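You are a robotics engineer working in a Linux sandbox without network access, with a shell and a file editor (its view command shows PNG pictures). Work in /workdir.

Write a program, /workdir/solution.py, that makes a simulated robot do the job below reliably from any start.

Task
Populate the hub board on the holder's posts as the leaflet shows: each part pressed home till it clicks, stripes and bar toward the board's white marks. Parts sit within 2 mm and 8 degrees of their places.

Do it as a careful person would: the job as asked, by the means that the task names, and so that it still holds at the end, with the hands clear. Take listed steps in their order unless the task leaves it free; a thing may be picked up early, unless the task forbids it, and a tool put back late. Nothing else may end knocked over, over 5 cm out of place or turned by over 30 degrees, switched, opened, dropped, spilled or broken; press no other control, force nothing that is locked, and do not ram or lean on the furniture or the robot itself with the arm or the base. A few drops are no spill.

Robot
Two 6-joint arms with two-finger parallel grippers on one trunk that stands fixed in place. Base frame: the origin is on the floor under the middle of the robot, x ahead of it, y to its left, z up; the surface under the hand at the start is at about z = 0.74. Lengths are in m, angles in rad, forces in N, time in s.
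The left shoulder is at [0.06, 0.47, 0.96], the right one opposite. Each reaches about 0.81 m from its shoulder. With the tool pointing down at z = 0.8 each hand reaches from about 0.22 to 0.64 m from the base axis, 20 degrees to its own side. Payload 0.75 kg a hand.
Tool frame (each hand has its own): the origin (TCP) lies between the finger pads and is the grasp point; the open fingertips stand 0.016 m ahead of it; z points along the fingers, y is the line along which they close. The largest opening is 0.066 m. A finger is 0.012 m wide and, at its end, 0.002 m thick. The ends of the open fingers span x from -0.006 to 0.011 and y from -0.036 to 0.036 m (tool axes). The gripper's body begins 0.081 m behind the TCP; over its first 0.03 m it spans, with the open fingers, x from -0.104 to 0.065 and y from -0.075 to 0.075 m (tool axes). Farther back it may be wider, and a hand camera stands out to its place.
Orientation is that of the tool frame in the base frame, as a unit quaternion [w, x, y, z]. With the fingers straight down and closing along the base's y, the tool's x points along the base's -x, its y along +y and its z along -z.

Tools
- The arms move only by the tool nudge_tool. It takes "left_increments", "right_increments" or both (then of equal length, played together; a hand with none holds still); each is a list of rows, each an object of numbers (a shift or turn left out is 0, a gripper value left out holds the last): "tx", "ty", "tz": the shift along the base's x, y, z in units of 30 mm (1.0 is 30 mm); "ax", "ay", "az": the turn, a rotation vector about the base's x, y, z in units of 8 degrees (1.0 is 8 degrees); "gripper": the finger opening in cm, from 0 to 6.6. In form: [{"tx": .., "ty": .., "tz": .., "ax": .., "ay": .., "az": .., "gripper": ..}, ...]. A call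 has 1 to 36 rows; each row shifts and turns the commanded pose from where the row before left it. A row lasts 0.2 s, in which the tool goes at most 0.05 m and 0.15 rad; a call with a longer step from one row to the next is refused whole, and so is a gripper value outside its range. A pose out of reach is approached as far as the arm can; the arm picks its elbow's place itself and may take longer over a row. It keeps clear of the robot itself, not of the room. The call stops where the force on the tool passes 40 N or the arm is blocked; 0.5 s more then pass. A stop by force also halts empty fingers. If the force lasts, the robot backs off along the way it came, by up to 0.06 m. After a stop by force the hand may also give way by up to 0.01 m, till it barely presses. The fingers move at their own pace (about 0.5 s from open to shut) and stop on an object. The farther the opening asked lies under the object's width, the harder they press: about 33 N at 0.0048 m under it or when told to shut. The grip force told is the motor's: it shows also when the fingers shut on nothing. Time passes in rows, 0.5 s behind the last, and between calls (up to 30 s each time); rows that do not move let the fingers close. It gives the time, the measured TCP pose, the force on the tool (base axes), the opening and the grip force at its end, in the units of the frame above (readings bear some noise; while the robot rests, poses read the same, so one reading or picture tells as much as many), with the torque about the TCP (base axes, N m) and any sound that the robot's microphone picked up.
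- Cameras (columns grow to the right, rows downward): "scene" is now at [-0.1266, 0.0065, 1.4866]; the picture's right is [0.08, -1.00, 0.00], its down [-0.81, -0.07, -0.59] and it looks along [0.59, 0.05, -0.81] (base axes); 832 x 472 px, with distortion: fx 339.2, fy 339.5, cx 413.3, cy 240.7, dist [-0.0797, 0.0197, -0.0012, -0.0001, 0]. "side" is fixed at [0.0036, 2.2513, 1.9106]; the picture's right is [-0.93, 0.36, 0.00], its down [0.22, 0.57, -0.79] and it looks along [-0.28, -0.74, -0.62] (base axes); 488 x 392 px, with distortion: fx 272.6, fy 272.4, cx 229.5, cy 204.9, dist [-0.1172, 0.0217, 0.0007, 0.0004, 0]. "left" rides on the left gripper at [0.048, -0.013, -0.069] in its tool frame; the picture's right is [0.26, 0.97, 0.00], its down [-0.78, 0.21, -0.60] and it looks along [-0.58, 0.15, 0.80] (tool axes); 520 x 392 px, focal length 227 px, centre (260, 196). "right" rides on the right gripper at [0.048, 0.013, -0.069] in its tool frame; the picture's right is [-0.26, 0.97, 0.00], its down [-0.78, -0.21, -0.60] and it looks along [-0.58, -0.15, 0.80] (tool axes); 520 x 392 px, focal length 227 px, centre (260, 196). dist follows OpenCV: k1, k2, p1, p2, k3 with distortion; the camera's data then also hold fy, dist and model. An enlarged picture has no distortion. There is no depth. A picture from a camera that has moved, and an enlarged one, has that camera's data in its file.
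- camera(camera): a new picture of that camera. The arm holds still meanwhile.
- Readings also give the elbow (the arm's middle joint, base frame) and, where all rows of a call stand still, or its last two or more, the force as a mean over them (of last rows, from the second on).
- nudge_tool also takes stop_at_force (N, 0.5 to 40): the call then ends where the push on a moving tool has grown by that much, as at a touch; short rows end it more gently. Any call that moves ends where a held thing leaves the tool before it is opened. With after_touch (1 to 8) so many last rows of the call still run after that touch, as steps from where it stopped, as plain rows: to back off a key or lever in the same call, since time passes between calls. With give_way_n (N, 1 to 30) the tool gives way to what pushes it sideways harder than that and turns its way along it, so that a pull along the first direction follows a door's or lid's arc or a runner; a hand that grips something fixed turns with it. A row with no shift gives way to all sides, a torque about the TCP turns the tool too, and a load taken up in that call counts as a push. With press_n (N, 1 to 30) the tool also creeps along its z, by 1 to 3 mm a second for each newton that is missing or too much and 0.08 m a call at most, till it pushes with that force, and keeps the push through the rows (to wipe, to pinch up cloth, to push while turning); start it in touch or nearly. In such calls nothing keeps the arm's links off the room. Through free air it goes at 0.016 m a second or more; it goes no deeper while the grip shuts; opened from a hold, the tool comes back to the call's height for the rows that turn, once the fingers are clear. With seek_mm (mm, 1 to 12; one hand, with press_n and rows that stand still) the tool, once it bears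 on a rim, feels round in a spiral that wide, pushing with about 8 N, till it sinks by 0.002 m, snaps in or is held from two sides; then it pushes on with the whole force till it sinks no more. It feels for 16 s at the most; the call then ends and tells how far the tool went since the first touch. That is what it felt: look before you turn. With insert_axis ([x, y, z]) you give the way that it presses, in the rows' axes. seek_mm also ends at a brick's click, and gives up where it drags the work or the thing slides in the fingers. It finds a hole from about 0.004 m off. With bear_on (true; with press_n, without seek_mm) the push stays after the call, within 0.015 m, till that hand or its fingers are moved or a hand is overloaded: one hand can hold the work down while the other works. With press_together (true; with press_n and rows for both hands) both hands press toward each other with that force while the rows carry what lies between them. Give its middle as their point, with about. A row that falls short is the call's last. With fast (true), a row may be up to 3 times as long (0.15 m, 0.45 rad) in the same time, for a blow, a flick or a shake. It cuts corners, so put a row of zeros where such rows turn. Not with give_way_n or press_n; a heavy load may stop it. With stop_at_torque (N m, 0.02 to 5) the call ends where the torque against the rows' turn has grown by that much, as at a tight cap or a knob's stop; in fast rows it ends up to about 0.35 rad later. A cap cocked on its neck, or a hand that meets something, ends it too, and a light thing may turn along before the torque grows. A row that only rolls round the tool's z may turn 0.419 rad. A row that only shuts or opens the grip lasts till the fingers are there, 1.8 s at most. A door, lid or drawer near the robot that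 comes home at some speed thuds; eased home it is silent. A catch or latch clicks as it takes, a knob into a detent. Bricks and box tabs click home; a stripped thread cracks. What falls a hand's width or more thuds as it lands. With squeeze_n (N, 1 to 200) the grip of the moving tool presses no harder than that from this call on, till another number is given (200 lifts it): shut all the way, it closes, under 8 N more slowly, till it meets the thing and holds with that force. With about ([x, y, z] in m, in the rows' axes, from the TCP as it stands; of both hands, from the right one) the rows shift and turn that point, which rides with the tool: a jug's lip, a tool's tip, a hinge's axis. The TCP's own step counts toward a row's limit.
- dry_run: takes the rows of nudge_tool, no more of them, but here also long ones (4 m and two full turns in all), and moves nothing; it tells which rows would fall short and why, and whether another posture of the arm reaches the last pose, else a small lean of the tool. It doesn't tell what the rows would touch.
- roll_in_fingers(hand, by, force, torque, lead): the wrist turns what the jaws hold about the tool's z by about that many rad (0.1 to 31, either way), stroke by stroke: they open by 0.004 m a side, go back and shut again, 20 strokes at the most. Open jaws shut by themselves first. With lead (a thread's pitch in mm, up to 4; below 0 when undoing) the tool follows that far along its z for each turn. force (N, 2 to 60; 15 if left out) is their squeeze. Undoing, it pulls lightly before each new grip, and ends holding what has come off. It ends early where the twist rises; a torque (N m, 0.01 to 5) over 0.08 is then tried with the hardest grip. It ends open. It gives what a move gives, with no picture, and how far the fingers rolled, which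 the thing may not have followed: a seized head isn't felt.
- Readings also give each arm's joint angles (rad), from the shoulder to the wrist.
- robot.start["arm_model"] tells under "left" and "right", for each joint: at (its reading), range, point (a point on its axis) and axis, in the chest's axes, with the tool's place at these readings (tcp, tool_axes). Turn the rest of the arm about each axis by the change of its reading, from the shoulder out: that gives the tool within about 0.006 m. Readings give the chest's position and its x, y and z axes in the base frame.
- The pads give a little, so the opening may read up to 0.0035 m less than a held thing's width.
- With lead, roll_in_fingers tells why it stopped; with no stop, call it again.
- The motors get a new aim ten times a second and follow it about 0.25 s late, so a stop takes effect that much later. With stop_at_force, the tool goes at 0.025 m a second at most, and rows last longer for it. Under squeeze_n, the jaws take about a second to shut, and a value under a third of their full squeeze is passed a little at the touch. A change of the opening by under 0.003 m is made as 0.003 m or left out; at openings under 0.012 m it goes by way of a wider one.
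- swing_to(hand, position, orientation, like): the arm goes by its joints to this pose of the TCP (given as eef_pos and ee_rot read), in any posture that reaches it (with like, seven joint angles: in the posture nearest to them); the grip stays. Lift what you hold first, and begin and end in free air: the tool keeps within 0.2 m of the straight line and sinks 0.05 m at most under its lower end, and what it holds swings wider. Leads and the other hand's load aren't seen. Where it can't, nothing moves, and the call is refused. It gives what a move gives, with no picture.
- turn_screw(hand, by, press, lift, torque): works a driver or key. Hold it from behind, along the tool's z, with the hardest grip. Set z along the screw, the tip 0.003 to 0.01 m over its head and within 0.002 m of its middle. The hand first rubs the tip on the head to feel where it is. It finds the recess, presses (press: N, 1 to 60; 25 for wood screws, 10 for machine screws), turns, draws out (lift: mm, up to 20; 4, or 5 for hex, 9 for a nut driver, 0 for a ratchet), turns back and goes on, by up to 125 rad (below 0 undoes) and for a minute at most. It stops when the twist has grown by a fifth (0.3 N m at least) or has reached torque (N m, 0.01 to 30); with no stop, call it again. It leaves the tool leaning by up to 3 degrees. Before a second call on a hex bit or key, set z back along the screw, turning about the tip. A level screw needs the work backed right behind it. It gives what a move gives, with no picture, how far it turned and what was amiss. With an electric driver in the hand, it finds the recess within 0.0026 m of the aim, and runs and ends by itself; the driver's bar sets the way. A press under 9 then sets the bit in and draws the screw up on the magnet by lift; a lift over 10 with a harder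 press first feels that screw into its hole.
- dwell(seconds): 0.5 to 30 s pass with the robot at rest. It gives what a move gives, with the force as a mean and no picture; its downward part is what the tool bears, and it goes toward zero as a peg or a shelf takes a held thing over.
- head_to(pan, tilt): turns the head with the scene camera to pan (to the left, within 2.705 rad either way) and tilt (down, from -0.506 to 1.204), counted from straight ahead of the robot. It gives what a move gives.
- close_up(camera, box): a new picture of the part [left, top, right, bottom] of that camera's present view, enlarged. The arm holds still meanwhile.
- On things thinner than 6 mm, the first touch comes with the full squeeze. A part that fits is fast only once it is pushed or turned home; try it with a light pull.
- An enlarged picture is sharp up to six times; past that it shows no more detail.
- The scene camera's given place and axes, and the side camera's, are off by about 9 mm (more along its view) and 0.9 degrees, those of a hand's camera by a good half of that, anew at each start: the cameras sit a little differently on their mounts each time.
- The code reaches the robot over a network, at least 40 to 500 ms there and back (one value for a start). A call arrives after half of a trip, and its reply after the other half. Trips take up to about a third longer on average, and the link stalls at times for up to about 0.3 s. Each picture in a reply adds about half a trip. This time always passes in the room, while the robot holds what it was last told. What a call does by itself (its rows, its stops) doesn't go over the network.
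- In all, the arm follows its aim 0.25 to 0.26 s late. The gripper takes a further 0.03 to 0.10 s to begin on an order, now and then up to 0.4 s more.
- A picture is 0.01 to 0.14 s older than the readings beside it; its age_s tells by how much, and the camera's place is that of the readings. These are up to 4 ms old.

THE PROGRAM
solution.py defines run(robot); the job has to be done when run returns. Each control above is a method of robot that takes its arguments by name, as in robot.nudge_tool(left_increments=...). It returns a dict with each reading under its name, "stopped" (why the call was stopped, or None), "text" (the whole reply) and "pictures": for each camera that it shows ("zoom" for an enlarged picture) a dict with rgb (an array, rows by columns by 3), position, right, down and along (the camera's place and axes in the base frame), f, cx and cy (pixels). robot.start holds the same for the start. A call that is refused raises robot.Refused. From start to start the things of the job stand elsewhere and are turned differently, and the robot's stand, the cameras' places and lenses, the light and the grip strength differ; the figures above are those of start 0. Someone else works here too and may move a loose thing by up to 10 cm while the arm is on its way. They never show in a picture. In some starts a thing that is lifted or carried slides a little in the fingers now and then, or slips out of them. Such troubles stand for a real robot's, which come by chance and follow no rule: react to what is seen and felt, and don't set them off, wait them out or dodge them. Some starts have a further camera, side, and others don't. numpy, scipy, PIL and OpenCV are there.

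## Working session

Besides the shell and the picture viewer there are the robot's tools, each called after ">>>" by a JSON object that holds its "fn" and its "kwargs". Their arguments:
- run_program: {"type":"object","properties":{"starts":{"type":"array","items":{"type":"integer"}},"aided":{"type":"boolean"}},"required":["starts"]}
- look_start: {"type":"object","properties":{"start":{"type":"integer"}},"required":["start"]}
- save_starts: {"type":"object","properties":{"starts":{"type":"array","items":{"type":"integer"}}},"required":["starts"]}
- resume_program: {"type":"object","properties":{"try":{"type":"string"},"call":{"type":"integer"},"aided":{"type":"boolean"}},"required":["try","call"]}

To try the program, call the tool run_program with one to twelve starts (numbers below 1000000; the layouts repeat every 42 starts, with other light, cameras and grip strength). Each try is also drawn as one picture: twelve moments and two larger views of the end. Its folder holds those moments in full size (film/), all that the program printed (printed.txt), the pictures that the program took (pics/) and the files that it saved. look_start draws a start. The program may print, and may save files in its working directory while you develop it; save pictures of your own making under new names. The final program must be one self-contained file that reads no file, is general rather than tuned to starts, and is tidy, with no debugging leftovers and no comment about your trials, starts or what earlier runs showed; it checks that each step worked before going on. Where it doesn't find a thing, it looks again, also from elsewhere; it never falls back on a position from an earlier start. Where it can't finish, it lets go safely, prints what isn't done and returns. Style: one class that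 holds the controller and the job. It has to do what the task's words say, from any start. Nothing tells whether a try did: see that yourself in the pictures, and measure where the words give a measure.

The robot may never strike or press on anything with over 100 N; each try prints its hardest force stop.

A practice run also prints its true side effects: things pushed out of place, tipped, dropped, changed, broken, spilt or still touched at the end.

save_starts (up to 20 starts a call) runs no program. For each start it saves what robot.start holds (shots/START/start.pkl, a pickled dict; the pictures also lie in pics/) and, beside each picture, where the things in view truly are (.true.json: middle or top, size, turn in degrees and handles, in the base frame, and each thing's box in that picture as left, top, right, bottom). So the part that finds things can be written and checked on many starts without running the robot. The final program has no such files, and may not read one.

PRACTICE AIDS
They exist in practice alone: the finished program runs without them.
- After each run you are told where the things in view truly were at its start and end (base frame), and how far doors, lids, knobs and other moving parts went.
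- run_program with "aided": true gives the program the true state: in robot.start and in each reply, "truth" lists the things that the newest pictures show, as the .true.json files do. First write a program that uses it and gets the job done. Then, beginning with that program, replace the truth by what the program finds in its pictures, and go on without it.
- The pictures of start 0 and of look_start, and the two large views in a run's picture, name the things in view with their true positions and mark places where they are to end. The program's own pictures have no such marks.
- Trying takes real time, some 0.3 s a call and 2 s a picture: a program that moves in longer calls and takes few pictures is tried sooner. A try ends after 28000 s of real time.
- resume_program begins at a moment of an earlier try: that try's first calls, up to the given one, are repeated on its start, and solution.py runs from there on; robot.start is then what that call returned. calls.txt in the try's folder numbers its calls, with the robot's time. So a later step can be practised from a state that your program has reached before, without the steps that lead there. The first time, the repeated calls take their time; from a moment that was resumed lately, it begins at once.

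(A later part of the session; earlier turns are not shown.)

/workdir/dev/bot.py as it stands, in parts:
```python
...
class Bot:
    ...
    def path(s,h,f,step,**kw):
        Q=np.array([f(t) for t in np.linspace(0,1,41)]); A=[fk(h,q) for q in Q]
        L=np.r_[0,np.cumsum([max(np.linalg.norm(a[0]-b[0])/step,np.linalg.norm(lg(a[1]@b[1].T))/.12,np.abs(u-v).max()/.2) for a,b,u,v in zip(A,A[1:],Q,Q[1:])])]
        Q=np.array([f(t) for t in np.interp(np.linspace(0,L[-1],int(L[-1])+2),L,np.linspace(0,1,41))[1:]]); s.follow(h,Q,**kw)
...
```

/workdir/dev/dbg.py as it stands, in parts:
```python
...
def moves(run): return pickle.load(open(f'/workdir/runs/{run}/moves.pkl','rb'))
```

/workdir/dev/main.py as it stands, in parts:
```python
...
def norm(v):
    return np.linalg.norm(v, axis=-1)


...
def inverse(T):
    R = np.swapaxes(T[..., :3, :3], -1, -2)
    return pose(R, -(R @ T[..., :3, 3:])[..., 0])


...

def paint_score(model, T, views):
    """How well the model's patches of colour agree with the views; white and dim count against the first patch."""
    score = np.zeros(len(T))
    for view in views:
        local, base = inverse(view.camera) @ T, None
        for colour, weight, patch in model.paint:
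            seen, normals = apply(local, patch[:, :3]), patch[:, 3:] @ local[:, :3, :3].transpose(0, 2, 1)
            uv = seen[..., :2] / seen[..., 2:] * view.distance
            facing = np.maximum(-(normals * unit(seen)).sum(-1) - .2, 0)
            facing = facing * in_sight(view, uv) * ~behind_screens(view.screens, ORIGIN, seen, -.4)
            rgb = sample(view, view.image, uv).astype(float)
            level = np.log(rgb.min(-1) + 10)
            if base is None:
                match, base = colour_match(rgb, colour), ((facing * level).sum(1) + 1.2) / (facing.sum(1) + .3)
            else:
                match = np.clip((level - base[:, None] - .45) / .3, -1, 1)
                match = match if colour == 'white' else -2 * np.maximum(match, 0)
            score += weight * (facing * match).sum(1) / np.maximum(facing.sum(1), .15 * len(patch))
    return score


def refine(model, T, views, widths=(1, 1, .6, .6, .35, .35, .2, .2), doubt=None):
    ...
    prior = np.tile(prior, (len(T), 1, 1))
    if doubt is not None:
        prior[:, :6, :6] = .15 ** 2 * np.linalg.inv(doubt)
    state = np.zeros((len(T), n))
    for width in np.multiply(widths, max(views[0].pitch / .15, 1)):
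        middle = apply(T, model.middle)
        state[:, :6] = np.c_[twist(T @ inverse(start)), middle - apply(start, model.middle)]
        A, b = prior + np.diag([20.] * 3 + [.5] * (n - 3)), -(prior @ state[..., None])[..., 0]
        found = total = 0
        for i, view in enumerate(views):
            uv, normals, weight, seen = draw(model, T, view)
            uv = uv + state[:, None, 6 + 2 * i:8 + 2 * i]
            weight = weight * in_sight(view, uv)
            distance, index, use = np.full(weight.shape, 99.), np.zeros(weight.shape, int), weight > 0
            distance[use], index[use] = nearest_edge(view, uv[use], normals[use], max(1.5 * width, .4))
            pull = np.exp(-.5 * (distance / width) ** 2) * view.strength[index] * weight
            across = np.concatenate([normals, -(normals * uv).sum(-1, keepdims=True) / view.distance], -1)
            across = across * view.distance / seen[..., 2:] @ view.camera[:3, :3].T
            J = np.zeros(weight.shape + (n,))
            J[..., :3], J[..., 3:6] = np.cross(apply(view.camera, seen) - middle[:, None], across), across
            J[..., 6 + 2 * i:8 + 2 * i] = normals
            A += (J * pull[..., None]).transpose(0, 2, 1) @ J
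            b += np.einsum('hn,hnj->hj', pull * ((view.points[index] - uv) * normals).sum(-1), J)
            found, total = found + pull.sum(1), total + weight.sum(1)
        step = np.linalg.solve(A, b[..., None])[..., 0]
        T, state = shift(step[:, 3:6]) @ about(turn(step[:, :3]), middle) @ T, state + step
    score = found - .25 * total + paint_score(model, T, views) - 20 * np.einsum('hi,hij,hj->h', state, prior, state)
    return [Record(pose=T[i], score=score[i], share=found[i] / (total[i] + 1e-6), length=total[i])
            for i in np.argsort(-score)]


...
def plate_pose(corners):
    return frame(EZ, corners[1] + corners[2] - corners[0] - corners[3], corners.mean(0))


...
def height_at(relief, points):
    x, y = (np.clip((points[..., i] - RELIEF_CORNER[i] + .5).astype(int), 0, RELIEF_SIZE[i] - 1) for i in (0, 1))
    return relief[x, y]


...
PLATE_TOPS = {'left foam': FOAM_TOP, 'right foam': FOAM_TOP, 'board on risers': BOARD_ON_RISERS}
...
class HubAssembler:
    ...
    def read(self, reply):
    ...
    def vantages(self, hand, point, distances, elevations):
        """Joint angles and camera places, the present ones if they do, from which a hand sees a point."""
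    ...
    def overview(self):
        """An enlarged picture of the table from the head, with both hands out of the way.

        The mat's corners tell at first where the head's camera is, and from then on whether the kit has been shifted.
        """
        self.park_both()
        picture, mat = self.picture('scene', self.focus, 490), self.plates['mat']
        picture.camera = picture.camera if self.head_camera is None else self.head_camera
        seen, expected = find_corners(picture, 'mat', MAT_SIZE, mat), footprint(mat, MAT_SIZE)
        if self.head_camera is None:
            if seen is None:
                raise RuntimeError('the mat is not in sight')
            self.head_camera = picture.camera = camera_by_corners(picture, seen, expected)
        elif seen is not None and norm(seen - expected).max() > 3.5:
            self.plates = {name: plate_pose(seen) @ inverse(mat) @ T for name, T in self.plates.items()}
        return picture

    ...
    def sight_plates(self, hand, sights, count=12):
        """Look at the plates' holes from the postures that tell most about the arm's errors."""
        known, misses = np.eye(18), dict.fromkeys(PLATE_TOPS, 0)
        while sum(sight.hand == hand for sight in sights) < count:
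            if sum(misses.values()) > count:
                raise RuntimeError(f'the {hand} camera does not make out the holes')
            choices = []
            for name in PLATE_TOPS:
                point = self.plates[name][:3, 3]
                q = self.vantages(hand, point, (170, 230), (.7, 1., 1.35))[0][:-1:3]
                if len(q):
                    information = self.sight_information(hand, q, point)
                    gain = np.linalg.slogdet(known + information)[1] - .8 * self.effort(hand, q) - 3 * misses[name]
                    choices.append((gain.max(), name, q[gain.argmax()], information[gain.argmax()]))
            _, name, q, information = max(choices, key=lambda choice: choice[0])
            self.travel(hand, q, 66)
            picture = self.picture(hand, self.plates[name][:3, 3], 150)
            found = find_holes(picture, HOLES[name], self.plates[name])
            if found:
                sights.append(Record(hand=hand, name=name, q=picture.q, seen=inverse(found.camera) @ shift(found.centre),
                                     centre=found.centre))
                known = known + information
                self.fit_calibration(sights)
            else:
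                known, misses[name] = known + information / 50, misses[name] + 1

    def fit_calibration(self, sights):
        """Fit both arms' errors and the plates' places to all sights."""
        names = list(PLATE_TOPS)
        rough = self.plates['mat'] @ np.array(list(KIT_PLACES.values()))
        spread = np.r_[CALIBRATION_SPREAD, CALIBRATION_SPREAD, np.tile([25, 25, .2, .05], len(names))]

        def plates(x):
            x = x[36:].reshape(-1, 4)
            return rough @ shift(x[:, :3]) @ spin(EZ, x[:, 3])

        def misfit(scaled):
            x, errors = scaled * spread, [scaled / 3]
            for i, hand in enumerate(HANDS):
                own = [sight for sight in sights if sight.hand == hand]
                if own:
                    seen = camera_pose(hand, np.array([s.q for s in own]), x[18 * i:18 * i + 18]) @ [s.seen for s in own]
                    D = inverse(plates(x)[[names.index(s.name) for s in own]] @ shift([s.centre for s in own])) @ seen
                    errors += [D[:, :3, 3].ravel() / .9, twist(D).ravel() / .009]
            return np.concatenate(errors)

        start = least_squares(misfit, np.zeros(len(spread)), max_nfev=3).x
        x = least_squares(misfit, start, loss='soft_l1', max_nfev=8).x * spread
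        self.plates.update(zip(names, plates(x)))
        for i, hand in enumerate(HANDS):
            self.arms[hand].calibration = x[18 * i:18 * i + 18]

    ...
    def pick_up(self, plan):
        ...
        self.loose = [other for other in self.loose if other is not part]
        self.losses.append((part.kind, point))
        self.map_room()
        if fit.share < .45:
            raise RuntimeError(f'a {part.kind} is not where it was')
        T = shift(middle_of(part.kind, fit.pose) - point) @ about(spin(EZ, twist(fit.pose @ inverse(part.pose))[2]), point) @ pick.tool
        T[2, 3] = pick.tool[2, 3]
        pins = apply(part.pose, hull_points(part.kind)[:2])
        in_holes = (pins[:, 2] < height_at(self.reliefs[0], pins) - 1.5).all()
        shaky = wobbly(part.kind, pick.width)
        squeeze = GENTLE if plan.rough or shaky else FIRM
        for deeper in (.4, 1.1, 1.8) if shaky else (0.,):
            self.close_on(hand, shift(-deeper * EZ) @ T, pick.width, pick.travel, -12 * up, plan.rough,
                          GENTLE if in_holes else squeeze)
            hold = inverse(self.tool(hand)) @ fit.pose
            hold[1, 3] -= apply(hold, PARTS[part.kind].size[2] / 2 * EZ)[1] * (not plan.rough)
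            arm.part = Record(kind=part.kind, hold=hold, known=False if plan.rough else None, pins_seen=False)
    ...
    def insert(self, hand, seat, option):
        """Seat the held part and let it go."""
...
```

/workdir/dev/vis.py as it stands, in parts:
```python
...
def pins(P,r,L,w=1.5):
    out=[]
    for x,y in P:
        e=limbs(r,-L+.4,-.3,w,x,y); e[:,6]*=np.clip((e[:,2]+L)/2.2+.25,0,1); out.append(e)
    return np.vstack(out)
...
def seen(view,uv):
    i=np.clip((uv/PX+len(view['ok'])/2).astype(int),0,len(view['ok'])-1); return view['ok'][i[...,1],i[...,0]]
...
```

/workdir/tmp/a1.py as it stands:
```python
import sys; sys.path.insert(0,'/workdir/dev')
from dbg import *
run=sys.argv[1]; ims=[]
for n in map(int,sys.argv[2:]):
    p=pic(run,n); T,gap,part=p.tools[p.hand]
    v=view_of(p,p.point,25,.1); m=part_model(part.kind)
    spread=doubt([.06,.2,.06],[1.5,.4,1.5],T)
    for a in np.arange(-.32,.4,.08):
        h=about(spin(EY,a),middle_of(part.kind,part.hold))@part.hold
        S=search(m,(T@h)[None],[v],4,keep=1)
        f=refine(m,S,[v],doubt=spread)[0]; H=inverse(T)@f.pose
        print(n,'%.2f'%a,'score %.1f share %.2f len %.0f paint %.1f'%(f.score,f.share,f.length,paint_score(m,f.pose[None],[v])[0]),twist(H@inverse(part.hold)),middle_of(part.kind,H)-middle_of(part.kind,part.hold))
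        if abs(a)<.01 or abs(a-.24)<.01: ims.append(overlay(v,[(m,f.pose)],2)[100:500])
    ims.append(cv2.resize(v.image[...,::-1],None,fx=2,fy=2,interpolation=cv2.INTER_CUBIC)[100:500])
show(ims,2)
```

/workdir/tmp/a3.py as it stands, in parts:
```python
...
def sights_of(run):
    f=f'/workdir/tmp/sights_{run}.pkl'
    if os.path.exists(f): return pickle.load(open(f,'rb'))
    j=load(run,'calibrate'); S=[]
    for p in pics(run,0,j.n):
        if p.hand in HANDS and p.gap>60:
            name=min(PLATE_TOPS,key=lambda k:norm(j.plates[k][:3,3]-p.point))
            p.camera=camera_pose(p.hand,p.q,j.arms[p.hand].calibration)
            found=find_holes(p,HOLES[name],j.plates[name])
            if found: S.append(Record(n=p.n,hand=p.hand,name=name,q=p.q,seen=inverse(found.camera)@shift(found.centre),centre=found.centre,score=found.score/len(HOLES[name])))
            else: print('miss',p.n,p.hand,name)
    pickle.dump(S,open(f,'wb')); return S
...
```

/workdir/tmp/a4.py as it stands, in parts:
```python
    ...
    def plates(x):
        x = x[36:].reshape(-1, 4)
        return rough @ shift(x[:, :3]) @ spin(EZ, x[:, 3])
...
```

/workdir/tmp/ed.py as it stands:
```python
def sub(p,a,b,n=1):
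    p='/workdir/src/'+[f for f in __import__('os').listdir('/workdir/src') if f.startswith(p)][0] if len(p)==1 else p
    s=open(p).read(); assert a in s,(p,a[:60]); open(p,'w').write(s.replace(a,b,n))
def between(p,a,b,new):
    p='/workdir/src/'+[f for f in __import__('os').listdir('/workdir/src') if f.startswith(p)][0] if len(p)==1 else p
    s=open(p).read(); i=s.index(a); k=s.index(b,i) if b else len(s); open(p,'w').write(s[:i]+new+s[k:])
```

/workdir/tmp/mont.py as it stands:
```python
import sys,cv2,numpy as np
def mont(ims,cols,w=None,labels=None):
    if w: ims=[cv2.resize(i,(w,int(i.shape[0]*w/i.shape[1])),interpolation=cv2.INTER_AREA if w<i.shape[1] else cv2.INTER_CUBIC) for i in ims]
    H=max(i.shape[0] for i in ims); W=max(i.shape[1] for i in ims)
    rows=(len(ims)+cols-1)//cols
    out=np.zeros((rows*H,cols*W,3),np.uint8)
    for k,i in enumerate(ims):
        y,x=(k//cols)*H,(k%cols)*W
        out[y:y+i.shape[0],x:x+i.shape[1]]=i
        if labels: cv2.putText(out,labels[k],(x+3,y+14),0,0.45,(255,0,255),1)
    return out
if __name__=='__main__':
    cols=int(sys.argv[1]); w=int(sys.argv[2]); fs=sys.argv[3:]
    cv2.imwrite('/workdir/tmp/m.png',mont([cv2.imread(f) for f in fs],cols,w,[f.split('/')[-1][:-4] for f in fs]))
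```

```bash
cd /workdir; cp -r src tmp/src_046; cat > tmp/e1.py <<'EOF'
import sys; sys.path.insert(0,'/workdir/tmp')
from ed import *
sub('e',"""norm(seen - expected).max() > 3.5:
            self.plates = {name: plate_pose(seen) @ inverse(mat) @ T""","""np.median(norm(seen - expected)) > 3:
            self.plates = {name: plate_pose(seen) @ np.linalg.inv(mat) @ T""")
sub('e',"""max_nfev=3).x
        x = least_squares(misfit, start, loss='soft_l1', max_nfev=8)""","""ftol=1e-3, max_nfev=15).x
        x = least_squares(misfit, start, loss='soft_l1', ftol=1e-4, max_nfev=20)""")
sub('e',"""            choices = []
            for name in PLATE_TOPS:
                point = self.plates[name][:3, 3]
                q = self.vantages(hand, point, (170, 230), (.7, 1., 1.35))[0][:-1:3]
""","""            choices, used = [], np.reshape([sight.q for sight in sights if sight.hand == hand], (-1, 6))
            for name in PLATE_TOPS:
                point = self.plates[name][:3, 3]
                q = self.vantages(hand, point, (170, 230), (.7, 1., 1.35))[0][:-1:3]
                q = q[(cdist(q, used) > .4).all(1)]
""")
sub('g',"""in_holes = (pins[:, 2] < height_at(self.reliefs[0], pins) - 1.5).all()""","""in_holes = (pins[:, 2] < height_at(self.reliefs[0], pins) - 1.2).any() and self.setbacks < 2""")
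sub('c',"""def paint_score(""",'''def repeated(uv, normals, weight, seen):
    """Which of the drawn edge elements lie on nearer ones, so that they tell nothing more."""
    i, j = cKDTree(uv).query_pairs(.9, output_type='ndarray').T
    same = ((weight[i] * weight[j] > 0) & (np.abs(seen[i, 2] - seen[j, 2]) > 2)
            & (np.abs(((uv[i] - uv[j]) * normals[i]).sum(1)) < .3) & (np.abs((normals[i] * normals[j]).sum(1)) > .95))
    return np.isin(np.arange(len(uv)), np.where(seen[i, 2] > seen[j, 2], i, j)[same])


def paint_score(''')
sub('c',"""        found = total = 0
""","""        found, total, matches = 0, 0, []
""")
sub('c',"""            found, total = found + pull.sum(1), total + weight.sum(1)
""","""            found, total = found + pull.sum(1), total + weight.sum(1)
            matches.append((pull - .25 * weight, uv, normals, weight, seen))
""")
sub('c',"""    score = found - .25 * total + paint_score(model, T, views) - 20""","""    score = np.sum([[gain @ ~repeated(*drawn) for gain, *drawn in zip(*match)] for match in matches], 0)
    score += paint_score(model, T, views) - 20""")
EOF
./build.sh; python3 tmp/z8.py "[{}]" chip crystal fuse small_cap coil large_cap jack host usb > tmp/z8_before.txt 2>&1 &
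sleep 5; python3 tmp/e1.py; ./build.sh; python3 tmp/a1.py 046_start151 198; grep -n "def hull_points" -A14 src/b_kit.py; wait; cat tmp/z8_before.txt
```

```text
198 -0.32 score 60.8 share 0.47 len 161 paint 26.9 [ 0.06 -0.27  0.  ] [-0.53 -0.35 -1.96]
198 -0.24 score 5.6 share 0.45 len 158 paint -25.5 [-0.01 -0.2  -0.02] [ 1.04  0.08 -0.34]
198 -0.16 score 55.0 share 0.61 len 154 paint 1.4 [ 0.04 -0.13 -0.  ] [ 0.7  -0.18 -1.13]
198 -0.08 score 56.3 share 0.62 len 151 paint 1.4 [ 0.03 -0.06 -0.01] [ 1.17 -0.11 -0.66]
198 0.00 score 72.5 share 0.71 len 156 paint 7.0 [ 0.01  0.   -0.01] [ 1.74 -0.06 -0.26]
198 0.08 score 70.4 share 0.69 len 156 paint 6.8 [ 0.    0.02 -0.02] [ 1.94  0.1  -0.38]
198 0.16 score 64.5 share 0.64 len 165 paint 7.0 [ 0.02  0.15 -0.02] [2.84 0.01 0.64]
198 0.24 score 61.7 share 0.75 len 228 paint 7.0 [ 0.01  0.24 -0.02] [3.63 0.09 1.02]
198 0.32 score 61.3 share 0.74 len 231 paint 7.1 [ 0.01  0.24 -0.02] [3.41 0.01 1.47]
230:def hull_points(kind):
231-    """Points whose hull is the part."""
232-    points = [(x, y, -pin_length(kind)) for x, y in PARTS[kind].pins]
233-    for x, y, bottom, top, a, b in part_model(kind).solids:
234-        rim = np.stack(grid((-a, a), (-b, b), [0]), -1) if b else a * direction(np.arange(24) * np.pi / 12)
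235-        points += [*(rim + (x, y, bottom)), *(rim + (x, y, top))]
236-    return np.array(points)
237-
238-
239-def middle_of(kind, T):
240-    return apply(T, part_model(kind).middle)
241-
242-
243-def lookalikes(kind, T):
244-    """The poses, this one among them, in which a part's body fills about the same room."""
chip 165 22
  ok 1.000  pos med 0.73 >1.5: 10 | yaw q90 0.9 >4: 0 >7: 0 | tilt q90 2.6 >5: 4 >10: 0 | tips rms [0.28 0.31] {}
crystal 43 20
  ok 1.000  pos med 0.68 >1.5: 0 | yaw q90 1.4 >4: 0 >7: 0 | tilt q90 1.3 >5: 0 >10: 0 | tips rms [0.37 0.25] {}
fuse 210 65
  ok 0.986  pos med 0.72 >1.5: 11 | yaw q90 1.5 >4: 0 >7: 0 | tilt q90 5.3 >5: 22 >10: 7 | tips rms [0.43 0.26] {}
small_cap 205 70
  ok 1.000  pos med 0.67 >1.5: 1 | yaw q90 1.5 >4: 3 >7: 1 | tilt q90 1.3 >5: 1 >10: 1 | tips rms [0.33 0.29] {}
coil 23 9
  ok 1.000  pos med 0.58 >1.5: 0 | yaw q90 2.6 >4: 0 >7: 0 | tilt q90 0.7 >5: 0 >10: 0 | tips rms [0.34 0.16] {}
large_cap 40 18
  ok 1.000  pos med 0.77 >1.5: 0 | yaw q90 0.7 >4: 0 >7: 0 | tilt q90 1.0 >5: 0 >10: 0 | tips rms [0.37 0.29] {}
jack 67 14
  ok 1.000  pos med 0.53 >1.5: 0 | yaw q90 0.9 >4: 0 >7: 0 | tilt q90 0.6 >5: 0 >10: 0 | tips rms [0.31 0.26] {}
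host 99 12
  ok 1.000  pos med 0.61 >1.5: 2 | yaw q90 1.1 >4: 0 >7: 0 | tilt q90 1.1 >5: 0 >10: 0 | tips rms [0.43 0.42] {}
usb 256 41
  ok 1.000  pos med 0.71 >1.5: 16 | yaw q90 1.2 >4: 2 >7: 0 | tilt q90 2.0 >5: 11 >10: 8 | tips rms [0.34 0.21] {}
```

```bash
cd /workdir; python3 tmp/z8.py "[{}]" chip crystal fuse small_cap coil large_cap jack host usb; ls tmp/*.py | tr '\n' ' '; grep -l "identify" tmp/*.py
```

```text
chip 165 22
  ok 1.000  pos med 0.73 >1.5: 10 | yaw q90 0.9 >4: 0 >7: 0 | tilt q90 2.6 >5: 3 >10: 0 | tips rms [0.28 0.31] {}
crystal 43 20
  ok 1.000  pos med 0.68 >1.5: 0 | yaw q90 1.4 >4: 0 >7: 0 | tilt q90 1.3 >5: 0 >10: 0 | tips rms [0.35 0.25] {}
fuse 210 65
  ok 0.986  pos med 0.70 >1.5: 7 | yaw q90 1.4 >4: 0 >7: 0 | tilt q90 4.5 >5: 17 >10: 3 | tips rms [0.47 0.26] {}
small_cap 205 70
  ok 0.995  pos med 0.67 >1.5: 0 | yaw q90 1.5 >4: 3 >7: 1 | tilt q90 1.3 >5: 0 >10: 0 | tips rms [0.33 0.29] {}
coil 23 9
  ok 1.000  pos med 0.58 >1.5: 0 | yaw q90 2.6 >4: 0 >7: 0 | tilt q90 0.7 >5: 0 >10: 0 | tips rms [0.34 0.16] {}
large_cap 40 18
  ok 1.000  pos med 0.77 >1.5: 0 | yaw q90 0.7 >4: 0 >7: 0 | tilt q90 1.0 >5: 0 >10: 0 | tips rms [0.37 0.29] {}
jack 67 14
  ok 1.000  pos med 0.53 >1.5: 0 | yaw q90 0.9 >4: 0 >7: 0 | tilt q90 0.6 >5: 0 >10: 0 | tips rms [0.31 0.26] {}
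host 99 12
  ok 1.000  pos med 0.61 >1.5: 2 | yaw q90 1.1 >4: 0 >7: 0 | tilt q90 1.1 >5: 0 >10: 0 | tips rms [0.43 0.42] {}
usb 256 41
  ok 1.000  pos med 0.69 >1.5: 12 | yaw q90 1.2 >4: 3 >7: 1 | tilt q90 1.8 >5: 7 >10: 6 | tips rms [0.35 0.21] {}
tmp/a.py tmp/a1.py tmp/a2.py tmp/a3.py tmp/a4.py tmp/a5.py tmp/a6.py tmp/a7.py tmp/a8.py tmp/a9.py tmp/allparts.py tmp/b.py tmp/b2.py tmp/b3.py tmp/bench_hold.py tmp/cal1.py tmp/cal2.py tmp/cal3.py tmp/cal4.py tmp/dist.py tmp/e1.py tmp/e2.py tmp/e3.py tmp/e4.py tmp/e5.py tmp/e6.py tmp/e7.py tmp/ed.py tmp/f1.py tmp/f2.py tmp/f3.py tmp/g.py tmp/g2.py tmp/g3.py tmp/g4.py tmp/g5.py tmp/g6.py tmp/g7.py tmp/g8.py tmp/g9.py tmp/id.py tmp/id2.py tmp/ins.py tmp/main_041b.py tmp/mont.py tmp/plot.py tmp/r1.py tmp/r2.py tmp/r3.py tmp/r4.py tmp/r5.py tmp/r5b.py tmp/rect.py tmp/rect2.py tmp/rect3.py tmp/rect4.py tmp/sag.py tmp/sag2.py tmp/solution_045.py tmp/sp.py tmp/steps.py tmp/t1.py tmp/t10.py tmp/t2.py tmp/t3.py tmp/t4.py tmp/t5.py tmp/t6.py tmp/t7.py tmp/t8.py tmp/t9.py tmp/u1.py tmp/u2.py tmp/u3.py tmp/u4.py tmp/u5.py tmp/u6.py tmp/v1.py tmp/v2.py tmp/v3.py tmp/v4.py tmp/v5.py tmp/v6.py tmp/v7.py tmp/v8.py tmp/v9.py tmp/w1.py tmp/w2.py tmp/w3.py tmp/w4.py tmp/w5.py tmp/w6.py tmp/w7.py tmp/w8.py tmp/x1.py tmp/x2.py tmp/x3.py tmp/x4.py tmp/x5.py tmp/x6.py tmp/y1.py tmp/y2.py tmp/y3.py tmp/y4.py tmp/y5.py tmp/z.py tmp/z1.py tmp/z10.py tmp/z2.py tmp/z3.py tmp/z4.py tmp/z5.py tmp/z6.py tmp/z7.py tmp/z8.py tmp/z9.py tmp/main_041b.py
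tmp/solution_045.py
tmp/x3.py
tmp/x4.py
tmp/x5.py
```

```bash
cd /workdir; cat tmp/x5.py; echo ----; cat tmp/x3.py; echo; cat dev/dbg.py; ls runs | tail -40 | tr '\n' ' '
```

```text
import sys,re; sys.path.insert(0,'/workdir/dev')
from dbg import *
from x3 import ex_cases
import collections
S=14; acc=collections.defaultdict(list)
for run,n,kind,ps in ex_cases('04[01]'):
    if kind in ('jack','host','usb') and sum(len(acc[kind,f]) for f in('top',))<14:
        pt=ps[-1].point; views=[view_of(p,pt,26,.6) for p in ps]; b=identify(views,pt,[kind],False); w,d,h=PARTS[kind].size
        if b.share<.68: continue
        for p in ps:
            T=refine(part_model(kind),b.pose[None],[view_of(p,middle_of(kind,b.pose),20,.05)],doubt=doubt(.003,.5))[0].pose
            for name,F in dict(top=frame(EZ,EX,h*EZ),py=frame(EY,EX,np.array([0,d/2,h/2])),my=frame(-EY,-EX,np.array([0,-d/2,h/2]))).items():
                P=T@F; c=unit(p.camera[:3,3]-P[:3,3])@P[:3,2]
                if c>.45:
                    M=inverse(p.camera)@P@shift([-9,-9,0]); im,_=warp(p,p.K@M[:3,[0,1,3]]@np.diag([1/S,1/S,1]),(18*S,18*S))
                    acc[kind,name].append((c,im))
ims=[];lab=[]
for (kind,name),L in sorted(acc.items()):
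    if name!='top' and kind!='jack' : continue
    L=sorted(L,key=lambda x:-x[0])[:6]
    for c,im in L+[(0,np.zeros((18*S,18*S,3)))]*(6-len(L)):
        im=np.uint8(255*(im[...,::-1]/255.)**.6).copy()
        for k in range(1,18): im[:5+5*(k==9),k*S]=(0,255,0); im[k*S,:5+5*(k==9)]=(0,255,0)
        ims.append(im); lab.append('%s %s %.2f'%(kind,name,c))
show(ims,6,None,lab)
----
import sys,re; sys.path.insert(0,'/workdir/dev')
from dbg import *
import main_041b as old
def ex_cases(prefix):
  for d in sorted(glob.glob('/workdir/runs/%s*'%prefix)):
    run=d.split('/')[-1]; P=sorted(int(g[-8:-4]) for g in glob.glob(d+'/p[0-9]*.pkl'))
    for l in open(d+'/log.txt'):
        m=re.match(r'(\d+) t\d+ examine \[([^]]*)\] (\w+) ',l)
        if m and m.group(3)!='None':
            n=int(m.group(1)); pt=np.array(m.group(2).split(),float); ps=[pic(run,x) for x in P if x<=n][-3:] if 0 else [pic(run,x) for x in [x for x in P if x<=n][-3:]]
            ps=ps[1:] if norm(ps[-1].point-ps[-2].point)<.01 and (ps[0].point is None or norm(ps[0].point-ps[1].point)>.01) else ps
            yield run,n,m.group(3),ps
if __name__=='__main__':
  for run,n,kind,ps in ex_cases(sys.argv[1]):
    pt=ps[-1].point; views=[view_of(p,pt,26,.6) for p in ps]; t=time.time()
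    a=old.identify(views,pt,[kind],len(ps)>2); t1=time.time(); b=identify(views,pt,[kind],len(ps)>2); t2=time.time()
    alts=refine(part_model(kind),lookalikes(kind,b.pose),views)
    def same(T):
        D=inverse(b.pose)@T
        return D[2,2]>.8 and (kind=='coil' or (abs(D[0,0]) if PARTS[kind].turns==2 else D[0,0])>.8)
    m=b.score*len(views)-max([f.score for f in alts if not same(f.pose)],default=-99)
    D=inverse(a.pose)@b.pose; ch=not same(a.pose) or norm(middle_of(kind,a.pose)-middle_of(kind,b.pose))>1
    print(run[4:],n,kind,len(ps),'%.0f/%.2f -> %.0f/%.2f'%(a.score,a.share,b.score,b.share),'margin %.0f'%m,'CHANGED %s'%twist(D) if ch else '','%.1f %.1f'%(t1-t,t2-t1),flush=True)

import sys; sys.path.insert(0,'/workdir/dev'); sys.path.insert(0,'/workdir/tmp')
import pickle,time,cv2,numpy as np
from main import *
from mont import mont
np.set_printoptions(precision=2,suppress=True,linewidth=170)
OLD=dict(scap='small_cap',lcap='large_cap',xtal='crystal')
def oldpic(p,screens=()):
    return Record(rgb=p['rgb'],K=np.array([[p['f'],0,p['cx']-.5],[0,p['f'],p['cy']-.5],[0,0,1]]),camera=pose(np.c_[p['right'],p['down'],p['along']],p['position']),screens=screens)
def overlay(view,items,scale=1,edges=False):
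    im=cv2.resize(view.image,None,fx=scale,fy=scale,interpolation=cv2.INTER_CUBIC)[...,::-1].copy()
    def px(uv): return ((uv+view.half)/view.pitch*scale-.5)
    if edges:
        for p in px(view.points[:-1]): im[int(np.clip(p[1]+.5,0,len(im)-1)),int(np.clip(p[0]+.5,0,len(im)-1))]=(0,255,255)
    for j,(m,T) in enumerate(items):
        uv,n,w,_=(a[0] for a in draw(m,T[None],view))
        for p,nn,ww in zip(px(uv),n,w):
            if ww>0 and np.abs(p).max()<1e4:
                t=np.array([nn[1],-nn[0]])*1.6*scale
                cv2.line(im,tuple(np.round((p-t)*16).astype(int)),tuple(np.round((p+t)*16).astype(int)),[(0,255,0),(255,0,255),(255,255,0)][j%3],1,cv2.LINE_AA,4)
    return im
def show(ims,cols,w=None,labels=None,name='m'): cv2.imwrite('/workdir/tmp/%s.png'%name,mont(ims,cols,w,labels))
import glob
def load(run,name):
    f=sorted(glob.glob(f'/workdir/runs/{run}/ck_*{name}*.pkl'))[-1]; j=HubAssembler.__new__(HubAssembler); j.n,st=pickle.load(open(f,'rb')); j.__dict__.update({'losses':[],**st}); j.map_room(); return j
def pic(run,n): return pickle.load(open(f'/workdir/runs/{run}/p{n:04d}.pkl','rb'))
def pics(run,a,b): return [pickle.load(open(g,'rb')) for g in sorted(glob.glob(f'/workdir/runs/{run}/p[0-9]*.pkl')) if a<=int(g[-8:-4])<=b]
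def moves(run): return pickle.load(open(f'/workdir/runs/{run}/moves.pkl','rb'))
040_start31 040_start33 040_start7 041_start0 041_start10 041_start11 041_start2 041_start24 041_start31 041_start33 041_start7 042_start45 042_start49 042_start51 042_start63 042_start66 042_start70 042_start73 042_start76 043_start51 044_start52 044_start53 044_start55 044_start60 044_start75 044_start84 045_start100 045_start101 046_start127 046_start130 046_start131 046_start134 046_start137 046_start146 046_start150 046_start151 046_start153 046_start158 046_start162 046_start167 
```

```bash
cd /workdir; cat tmp/src_046/*.py > tmp/main_046.py; sed -e 's/main_041b/main_046/' -e "s/\[pic(run,x) for x in P if x<=n\]\[-3:\] if 0 else //" tmp/x3.py > tmp/b1.py; export OMP_NUM_THREADS=1 OPENBLAS_NUM_THREADS=1; (timeout 560 python3 tmp/b1.py "046_start1[23]" > tmp/b1a.txt 2>&1 &  timeout 560 python3 tmp/b1.py "046_start1[456]" > tmp/b1b.txt 2>&1; wait); wc -l tmp/b1a.txt tmp/b1b.txt; grep -h CHANGED tmp/b1?.txt; cat tmp/b1?.txt | awk '{print $9}' | sort -n | head -20 | tr '\n' ' '
```

```text
  151 tmp/b1a.txt
  201 tmp/b1b.txt
  352 total
start153 479 host 2 45/0.74 -> 38/0.74 margin 1 CHANGED [ 0.   -0.   -3.14] 0.7 0.6
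-3 1 1 1 1 1 2 3 5 5 6 6 7 8 8 10 10 10 11 11 
```

```bash
cd /workdir; cat runs/04[2346]_*/log.txt | grep TROUBLE | cut -d' ' -f4- | sort | uniq -c | sort -rn; cat tmp/L.sh; sh tmp/L.sh 046_start162 600 690 200
```

```text
     76 the board is not where it was
     62 the holder is not in sight
     34 no crystal is within reach
     14 the right hand does not get to its place
     12 the right fingers missed
     12 no coil is within reach
     12 a fuse cannot be handed over as it is held
     10 the left fingers missed
      8 the left hand does not get to its place
      5 the hold of a usb does not suit its seat
      4 the hold of a fuse does not suit its seat
      4 a usb is not where it was
      4 a small_cap cannot be handed over as it is held
      4 a chip does not go into its holes
      3 the hold of a coil does not suit its seat
      3 a small_cap is not where it was
      3 a fuse is not where it was
      2 the right arm fell short: stopped in row 3 (right hand): the held thing left the tool; the commanded pose is now the measured one
      2 the right arm fell short: stopped in row 3 (right hand): the force on the tool passed its limit at 40 N (the readings are from after the stop); the commanded pose is now the measured one
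      2 the right arm fell short: stopped in row 2 (left hand): the held thing left the tool; the commanded pose is now the measured one
      2 the left arm fell short: stopped in row 8 (left hand): the force on the tool passed its limit at 40 N (the readings are from after the stop); the commanded pose is now the measured one
      2 the left arm fell short: stopped in row 7 (left hand): the force on the tool passed its limit at 40 N (the readings are from after the stop); the commanded pose is now the measured one
      2 the hold of a small_cap does not suit its seat
      2 the hold of a host does not suit its seat
      2 a jack cannot be handed over as it is held
      2 a coil is not where it was
      1 the right arm fell short: stopped in row 7 (right hand): the held thing left the tool; the commanded pose is now the measured one
      1 the right arm fell short: stopped in row 4 (right hand): the held thing left the tool; the commanded pose is now the measured one
      1 the right arm fell short: stopped in row 2 (right hand): the force on the tool passed its limit at 40 N (the readings are from after the stop); the commanded pose is now the measured one
      1 the left arm fell short: stopped in row 7 (left hand): the held thing left the tool; the commanded pose is now the measured one
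      1 the left arm fell short: stopped in row 5 (right hand): the held thing left the tool; the commanded pose is now the measured one
      1 the left arm fell short: stopped in row 4 (left hand): the held thing left the tool; the commanded pose is now the measured one
      1 the left arm fell short: stopped in row 21 (left hand): the held thing left the tool; the commanded pose is now the measured one
      1 the left arm fell short: stopped in row 2 (left hand): the held thing left the tool; the commanded pose is now the measured one
      1 the left arm fell short: stopped in row 16 (left hand): the held thing left the tool; the commanded pose is now the measured one
      1 the left arm fell short: stopped in row 15 (left hand): the held thing left the tool; the commanded pose is now the measured one
      1 the left arm fell short: stopped in row 10 (left hand): the held thing left the tool; the commanded pose is now the measured one
      1 a usb does not go into its holes
      1 a large_cap is not where it was
      1 a fuse does not go into its holes
      1 a crystal cannot be handed over as it is held
      1 a chip is not where it was
      1 a chip cannot be handed over as it is held
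#!/bin/sh
awk -v a=$2 -v b=$3 '$1>=a && $1<=b' /workdir/runs/$1/log.txt | grep -v "CK real" | sed 's/\[ */[/g; s/  */ /g' | cut -c1-${4:-200}
600 t1477 examine [378. 109. 760.] fuse [376.4 110.2 759.6] [0. -1. 0.] beside 0.04 fuse:52/0.73 fuse:52/0.73
600 t1477 SURVEY ()
602 t1484 surveyed 13 -> 13 {}
602 t1484 PICK left fuse [376. 110. 760.] cost 10.4 own 3.8 tilt 0 hz -0.00 w 8.4 9.0 bite [6.82 0.94]
604 t1489 last fit 0.71
608 t1498 settle l 1.3 -0.5,-1.0,-0.5 0.2,1.1,-1.9 0.4,0.1,1.1
609 t1500 settle l 0.9 0.5,0.0,0.3
610 t1501 closed gap 7.3 for 8.4 err [-0.07 0.35 -0.28] [-0. 0. -0.]
612 t1504 hold l fuse True views 1 share 0.63 len 62 d [-0.56 0.38 0.47] rot [-0.02 -0.01 -0.02] mid [-0.72 0.38 15.8 ] gap 7.3 bite [3.75 1.27]
612 t1504 HANDOVER from left cost 3.5 offer 2.9 at [368. 13. 803.] w 8.4
619 t1520 hold l fuse True views 2 share 0.63 len 95 d [0.79 0.01 -0.86] rot [0.01 -0.06 0.04] mid [0.08 0.39 14.94] gap 7.3 bite [8.22 0.89]
619 t1520 last fit 0.63
625 t1534 settle r 1.3 1.7,-0.2,2.7 1.5,0.9,-1.5 -0.8,-0.5,-1.3 -0.3,1.2,1.3 -0.2,0.2,-0.8
627 t1538 settle r 0.9 -1.1,-0.7,-0.2 -0.6,0.5,0.2
630 t1544 closed gap 16.1 for 8.4 err [-1.96 -1.07 -30.98] [0. 0. 0.]
630 t1544 TROUBLE the right fingers missed
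634 t1550 hold l fuse True views 1 share 0.60 len 61 d [0.69 0.02 -0.82] rot [-0. 0.01 -0.03] mid [0.77 0.41 14.12] gap 7.3 bite [13.95 0.52]
634 t1550 HANDOVER from left cost 6.6 offer 6.5 at [369. -34. 804.] w 8.4
642 t1566 hold l fuse True views 2 share 0.57 len 92 d [-0.19 -0.08 0.13] rot [-0. 0.01 0.01] mid [0.58 0.33 14.24] gap 7.3 bite [12.85 0.57]
642 t1566 last fit 0.57
648 t1579 settle r 1.3 -0.3,-0.7,-1.1 -0.9,-0.7,-1.0 1.6,-0.5,0.8 -0.3,-1.7,-3.6 2.6,0.0,2.2
652 t1588 settle r 0.9 -0.1,0.4,1.1 -0.7,-1.1,-0.2 1.2,1.2,0.7 0.4,-0.2,-0.1
655 t1594 closed gap 16.3 for 8.4 err [0.94 1.6 -33.14] [-0. -0.01 -0. ]
655 t1594 TROUBLE the right fingers missed
658 t1598 hold l fuse True views 1 share 0.51 len 62 d [0.02 -0.01 -0.04] rot [0. -0.04 0.01] mid [0.6 0.31 14.2 ] gap 7.3 bite [13.18 0.57]
658 t1598 HANDOVER from left cost 6.5 offer 6.4 at [331. -34. 805.] w 8.4
665 t1609 hold l fuse True views 2 share 0.66 len 92 d [0.22 -0.21 -0.07] rot [0.02 0.02 -0.01] mid [0.82 0.11 14.14] gap 7.3 bite [13.76 0.53]
665 t1609 last fit 0.66
667 t1613 settle r 1.3 0.4,-0.2,0.6
668 t1615 settle r 0.9 0.2,0.5,0.3
671 t1620 closed gap 16.2 for 8.4 err [1.03 0. -33.85] [-0. 0. 0.]
671 t1620 TROUBLE the right fingers missed
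674 t1625 hold l fuse True views 1 share 0.56 len 60 d [-0.03 -0.07 0.02] rot [0. 0.02 0.01] mid [0.79 0.04 14.16] gap 7.3 bite [13.49 0.53]
674 t1625 HANDOVER from left cost 6.5 offer 6.3 at [373. 55. 805.] w 8.4
681 t1636 hold l fuse True views 2 share 0.59 len 90 d [-0.24 -0.01 0.28] rot [-0. -0.01 -0.01] mid [0.55 0.03 14.44] gap 7.3 bite [11.48 0.66]
681 t1636 last fit 0.59
685 t1645 settle r 1.3 2.1,1.1,0.3 -1.0,-0.3,-0.8 -0.8,-1.0,-0.0
687 t1649 settle r 0.9 0.1,0.9,0.2 0.3,-0.7,-0.0
688 t1650 closed gap 7.3 for 8.4 err [-0.58 0.13 -0.46] [-0. -0. 0.]
```

```bash
cd /workdir; python3 - <<'EOF'
import sys,re,glob; sys.path.insert(0,'dev')
from dbg import *
for d in sorted(glob.glob('runs/04[46]_*')):
    L=open(d+'/log.txt').read().split('\n'); M=None
    for i,l in enumerate(L):
        if 'fingers missed' in l:
            n=int(l.split()[0]); M=M or {m['n']:m for m in moves(d[5:])}
            ctx=[x for x in L[:i] if 'PICK' in x or 'HANDOVER' in x][-1]
            print(d[5:],n,[round(M[k]['gap'],1) for k in range(n-3,n+1) if k in M],ctx[:110], '|', re.findall(r'for [\d.]+',L[i-1]))
EOF
grep -c "holder is not in sight" runs/04[2346]_*/log.txt | grep -v ":0"; grep -c "no crystal" runs/04[2346]_*/log.txt | grep -v ":0"; grep -c "no coil" runs/04[2346]_*/log.txt | grep -v ":0"; grep -c "board is not where" runs/04[2346]_*/log.txt | grep -v ":0"
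```

```text
044_start53 528 [18.1, 0.0, 19.0, 19.0] 514 t1555 PICK left crystal [531.  43. 768.] cost 36.2 own 21.7 rough tilt 46 hz -0.71 w 12.0 6.0 bite [9.56 0 | ['for 12.0']
044_start55 946 [14.5, 10.2, 16.2, 16.2] 929 t2181 HANDOVER from left cost 5.3 offer 4.8 at [332.  12. 799.] w 7.8 | ['for 7.8']
044_start60 494 [15.3, 11.2, 16.2, 16.2] 480 t1226 HANDOVER from right cost 4.3 offer 3.9 at [430. -58. 799.] w 8.4 | ['for 8.4']
044_start60 513 [15.3, 11.5, 16.5, 16.5] 498 t1260 HANDOVER from right cost 5.3 offer 5.1 at [428. -60. 799.] w 8.4 | ['for 8.4']
044_start60 1150 [18.8, 15.3, 20.2, 20.2] 1134 t2597 HANDOVER from right cost 1.8 offer 1.2 at [389. -55. 806.] w 12.0 | ['for 12.0']
044_start75 366 [11.3, 7.0, 12.0, 12.0] 353 t1041 HANDOVER from left cost 3.7 offer 2.8 at [377.  13. 802.] w 4.0 | ['for 4.0']
044_start84 429 [0.0, 0.0, 13.9, 13.9] 417 t930 PICK right fuse [ 444. -239.  744.] cost 5.2 own 3.1  tilt 50 hz -0.77 w 4.0 9.0 bite [17.82  1.98] | ['for 4.0']
046_start131 549 [19.2, 0.0, 20.0, 20.0] 536 t1286 PICK left fuse [410.  15. 752.] cost 19.4 own 9.4 rough tilt 2 hz 0.00 w 13.0 6.0 bite [8.42 0.02] | ['for 13.0']
046_start146 532 [11.0, 6.7, 11.9, 11.9] 517 t1304 HANDOVER from right cost 4.1 offer 3.5 at [420.  35. 803.] w 4.0 | ['for 4.0']
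046_start153 630 [15.6, 11.3, 16.3, 16.3] 617 t1526 HANDOVER from right cost 3.2 offer 2.7 at [384. -11. 808.] w 8.4 | ['for 8.4']
046_start162 630 [14.9, 11.1, 16.1, 16.1] 612 t1504 HANDOVER from left cost 3.5 offer 2.9 at [368.  13. 803.] w 8.4 | ['for 8.4']
046_start162 655 [15.0, 11.3, 16.3, 16.3] 634 t1550 HANDOVER from left cost 6.6 offer 6.5 at [369. -34. 804.] w 8.4 | ['for 8.4']
046_start162 671 [15.3, 11.2, 16.2, 16.2] 658 t1598 HANDOVER from left cost 6.5 offer 6.4 at [331. -34. 805.] w 8.4 | ['for 8.4']
046_start167 970 [18.7, 0.0, 20.2, 20.2] 957 t2290 PICK left jack [298. -73. 755.] cost 5.2 own 1.4  tilt 30 hz 0.50 w 10.0 9.0 bite [19.45  2.93] | ['for 10.0']
runs/042_start70/log.txt:60
runs/046_start158/log.txt:6
runs/042_start63/log.txt:1
runs/044_start53/log.txt:33
runs/042_start66/log.txt:12
runs/042_start51/log.txt:8
runs/042_start73/log.txt:65
runs/042_start76/log.txt:2
runs/046_start137/log.txt:1
runs/046_start146/log.txt:2
```

```bash
cd /workdir; python3 - <<'EOF'
import re,glob,numpy as np
for d in sorted(glob.glob('runs/04[246]_*')):
    s=[float(m) for m in re.findall(r'board d .*? share ([\d.]+)',open(d+'/log.txt').read())]
    if s: print(d[5:],len(s),np.round(np.sort(s)[:12],2).tolist(),'med',np.median(s))
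EOF
```

```text
042_start45 75 [0.51, 0.51, 0.54, 0.55, 0.55, 0.57, 0.57, 0.57, 0.58, 0.58, 0.59, 0.6] med 0.69
042_start49 47 [0.55, 0.58, 0.59, 0.61, 0.64, 0.65, 0.65, 0.65, 0.65, 0.65, 0.66, 0.68] med 0.72
042_start51 166 [0.25, 0.26, 0.29, 0.3, 0.36, 0.37, 0.38, 0.39, 0.49, 0.53, 0.57, 0.58] med 0.74
042_start63 44 [0.61, 0.62, 0.63, 0.65, 0.66, 0.66, 0.66, 0.66, 0.67, 0.67, 0.67, 0.67] med 0.7
042_start66 41 [0.62, 0.62, 0.62, 0.63, 0.65, 0.65, 0.65, 0.65, 0.66, 0.66, 0.66, 0.66] med 0.69
042_start70 68 [0.04, 0.04, 0.04, 0.04, 0.04, 0.04, 0.05, 0.05, 0.05, 0.05, 0.05, 0.05] med 0.065
042_start73 78 [0.02, 0.02, 0.03, 0.03, 0.03, 0.04, 0.04, 0.04, 0.04, 0.04, 0.04, 0.04] med 0.065
042_start76 47 [0.11, 0.31, 0.57, 0.59, 0.6, 0.63, 0.64, 0.64, 0.64, 0.65, 0.65, 0.67] med 0.71
044_start52 38 [0.57, 0.59, 0.63, 0.64, 0.64, 0.65, 0.65, 0.65, 0.66, 0.66, 0.66, 0.67] med 0.705
044_start53 4 [0.69, 0.71, 0.71, 0.79] med 0.71
044_start55 46 [0.6, 0.62, 0.63, 0.64, 0.65, 0.67, 0.67, 0.67, 0.68, 0.68, 0.68, 0.69] med 0.72
044_start60 41 [0.6, 0.62, 0.62, 0.63, 0.64, 0.64, 0.64, 0.65, 0.66, 0.66, 0.66, 0.66] med 0.69
044_start75 44 [0.59, 0.6, 0.62, 0.62, 0.62, 0.64, 0.65, 0.65, 0.66, 0.66, 0.67, 0.67] med 0.705
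044_start84 53 [0.55, 0.59, 0.59, 0.6, 0.61, 0.61, 0.62, 0.62, 0.64, 0.65, 0.65, 0.65] med 0.69
046_start127 42 [0.54, 0.62, 0.62, 0.63, 0.63, 0.64, 0.65, 0.65, 0.65, 0.66, 0.66, 0.66] med 0.68
046_start130 40 [0.62, 0.63, 0.63, 0.65, 0.66, 0.66, 0.66, 0.66, 0.66, 0.66, 0.67, 0.67] med 0.715
046_start131 44 [0.51, 0.53, 0.54, 0.59, 0.6, 0.61, 0.62, 0.63, 0.63, 0.63, 0.64, 0.64] med 0.7
046_start134 41 [0.5, 0.53, 0.6, 0.61, 0.62, 0.63, 0.64, 0.65, 0.65, 0.66, 0.66, 0.66] med 0.69
046_start137 41 [0.4, 0.52, 0.54, 0.54, 0.57, 0.59, 0.6, 0.6, 0.6, 0.62, 0.63, 0.63] med 0.68
046_start146 56 [0.1, 0.13, 0.28, 0.42, 0.5, 0.5, 0.51, 0.51, 0.51, 0.51, 0.51, 0.52] med 0.675
046_start150 36 [0.55, 0.58, 0.6, 0.61, 0.62, 0.62, 0.63, 0.63, 0.63, 0.63, 0.63, 0.63] med 0.65
046_start153 36 [0.49, 0.53, 0.56, 0.58, 0.59, 0.61, 0.61, 0.62, 0.62, 0.63, 0.63, 0.63] med 0.65
046_start162 44 [0.55, 0.56, 0.57, 0.59, 0.6, 0.61, 0.62, 0.63, 0.64, 0.65, 0.65, 0.65] med 0.68
046_start167 36 [0.56, 0.6, 0.61, 0.63, 0.64, 0.65, 0.66, 0.66, 0.68, 0.68, 0.68, 0.68] med 0.71
```

```bash
cd /workdir; cat tmp/tr.sh; sh tmp/tr.sh 046_start137 046_start131 046_start167 046_start153 2>&1 | cut -c1-260 | head -80
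```

```text
#!/bin/sh
# per-seat durations and troubles
for r in "$@"; do echo "== $r"; awk '/ STAGE /{t=substr($2,2); if(name!="") printf "%s:%d%s ", name, t-t0, s; t0=t; name=$4 $5 $6; gsub(/[^a-z_0-9,-]/,"",name); sub(/,[-0-9]*,$/,"",name); sub(/,[-0-9]*$/,"",name); name=substr(name,1,5) (($4~/^\(/)?$5:""); s=""} / PUT /{s=s "p"} / HANDOVER /{s=s "h"} / TROUBLE /{s=s "!"} /GIVE UP/{s=s "X"} / END /{t=substr($2,2); printf "%s:%d%s\n", name, t-t0, s}' runs/$r/log.txt; done
== 046_start137
calib:542 chip,0,:200p! cryst0,:175ph fuse,42,:104h fuse,14,:194ph fuse,-14,:179ph fuse,-42,:211ph small42,:89h small14,:196ph small-14,:139!h small-42,:135p coil,30,:147h large-30,:108h jack,37,:195ph host,-37,:192ph usb,442,:136h usb,114,:108h usb,--14,:130h
== 046_start131
calib:554 chip,0,:159p cryst0,:203ph fuse,42,:177ph fuse,14,:97h fuse,-14,:87h fuse,-42,:296!pph small42,:79 small14,:179ph small-14,:167ph small-42,:152ph coil,30,:204p large-30,:189ph jack,37,:109h host,-37,:146h usb,442,:128h usb,114,:109h usb,--14,:126h us
== 046_start167
calib:637 chip,0,:63 cryst0,:202ph fuse,-42,:98h fuse,-14,:99h fuse,14,:145ph fuse,42,:221!!ph small-42,:162!!! small-14,:106h small14,:180pp small42,:131p large-30,:58 coil,30,:76 host,-37,:104h jack,37,:216!ph usb,--42,:106h usb,--14,:115h usb,114,:119h usb,
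== 046_start153
calib:537 chip,0,:159p cryst0,:142h fuse,42,:189hp fuse,14,:121h fuse,-14,:252ph!h fuse,-42,:232ph!h small42,:107h small14,:107h small-14,:188ph small-42,:166ph coil,30,:131h large-30,:122h jack,37,:202ph host,-37,:86 usb,442,:141h usb,114,:139h usb,--14,:125h
```

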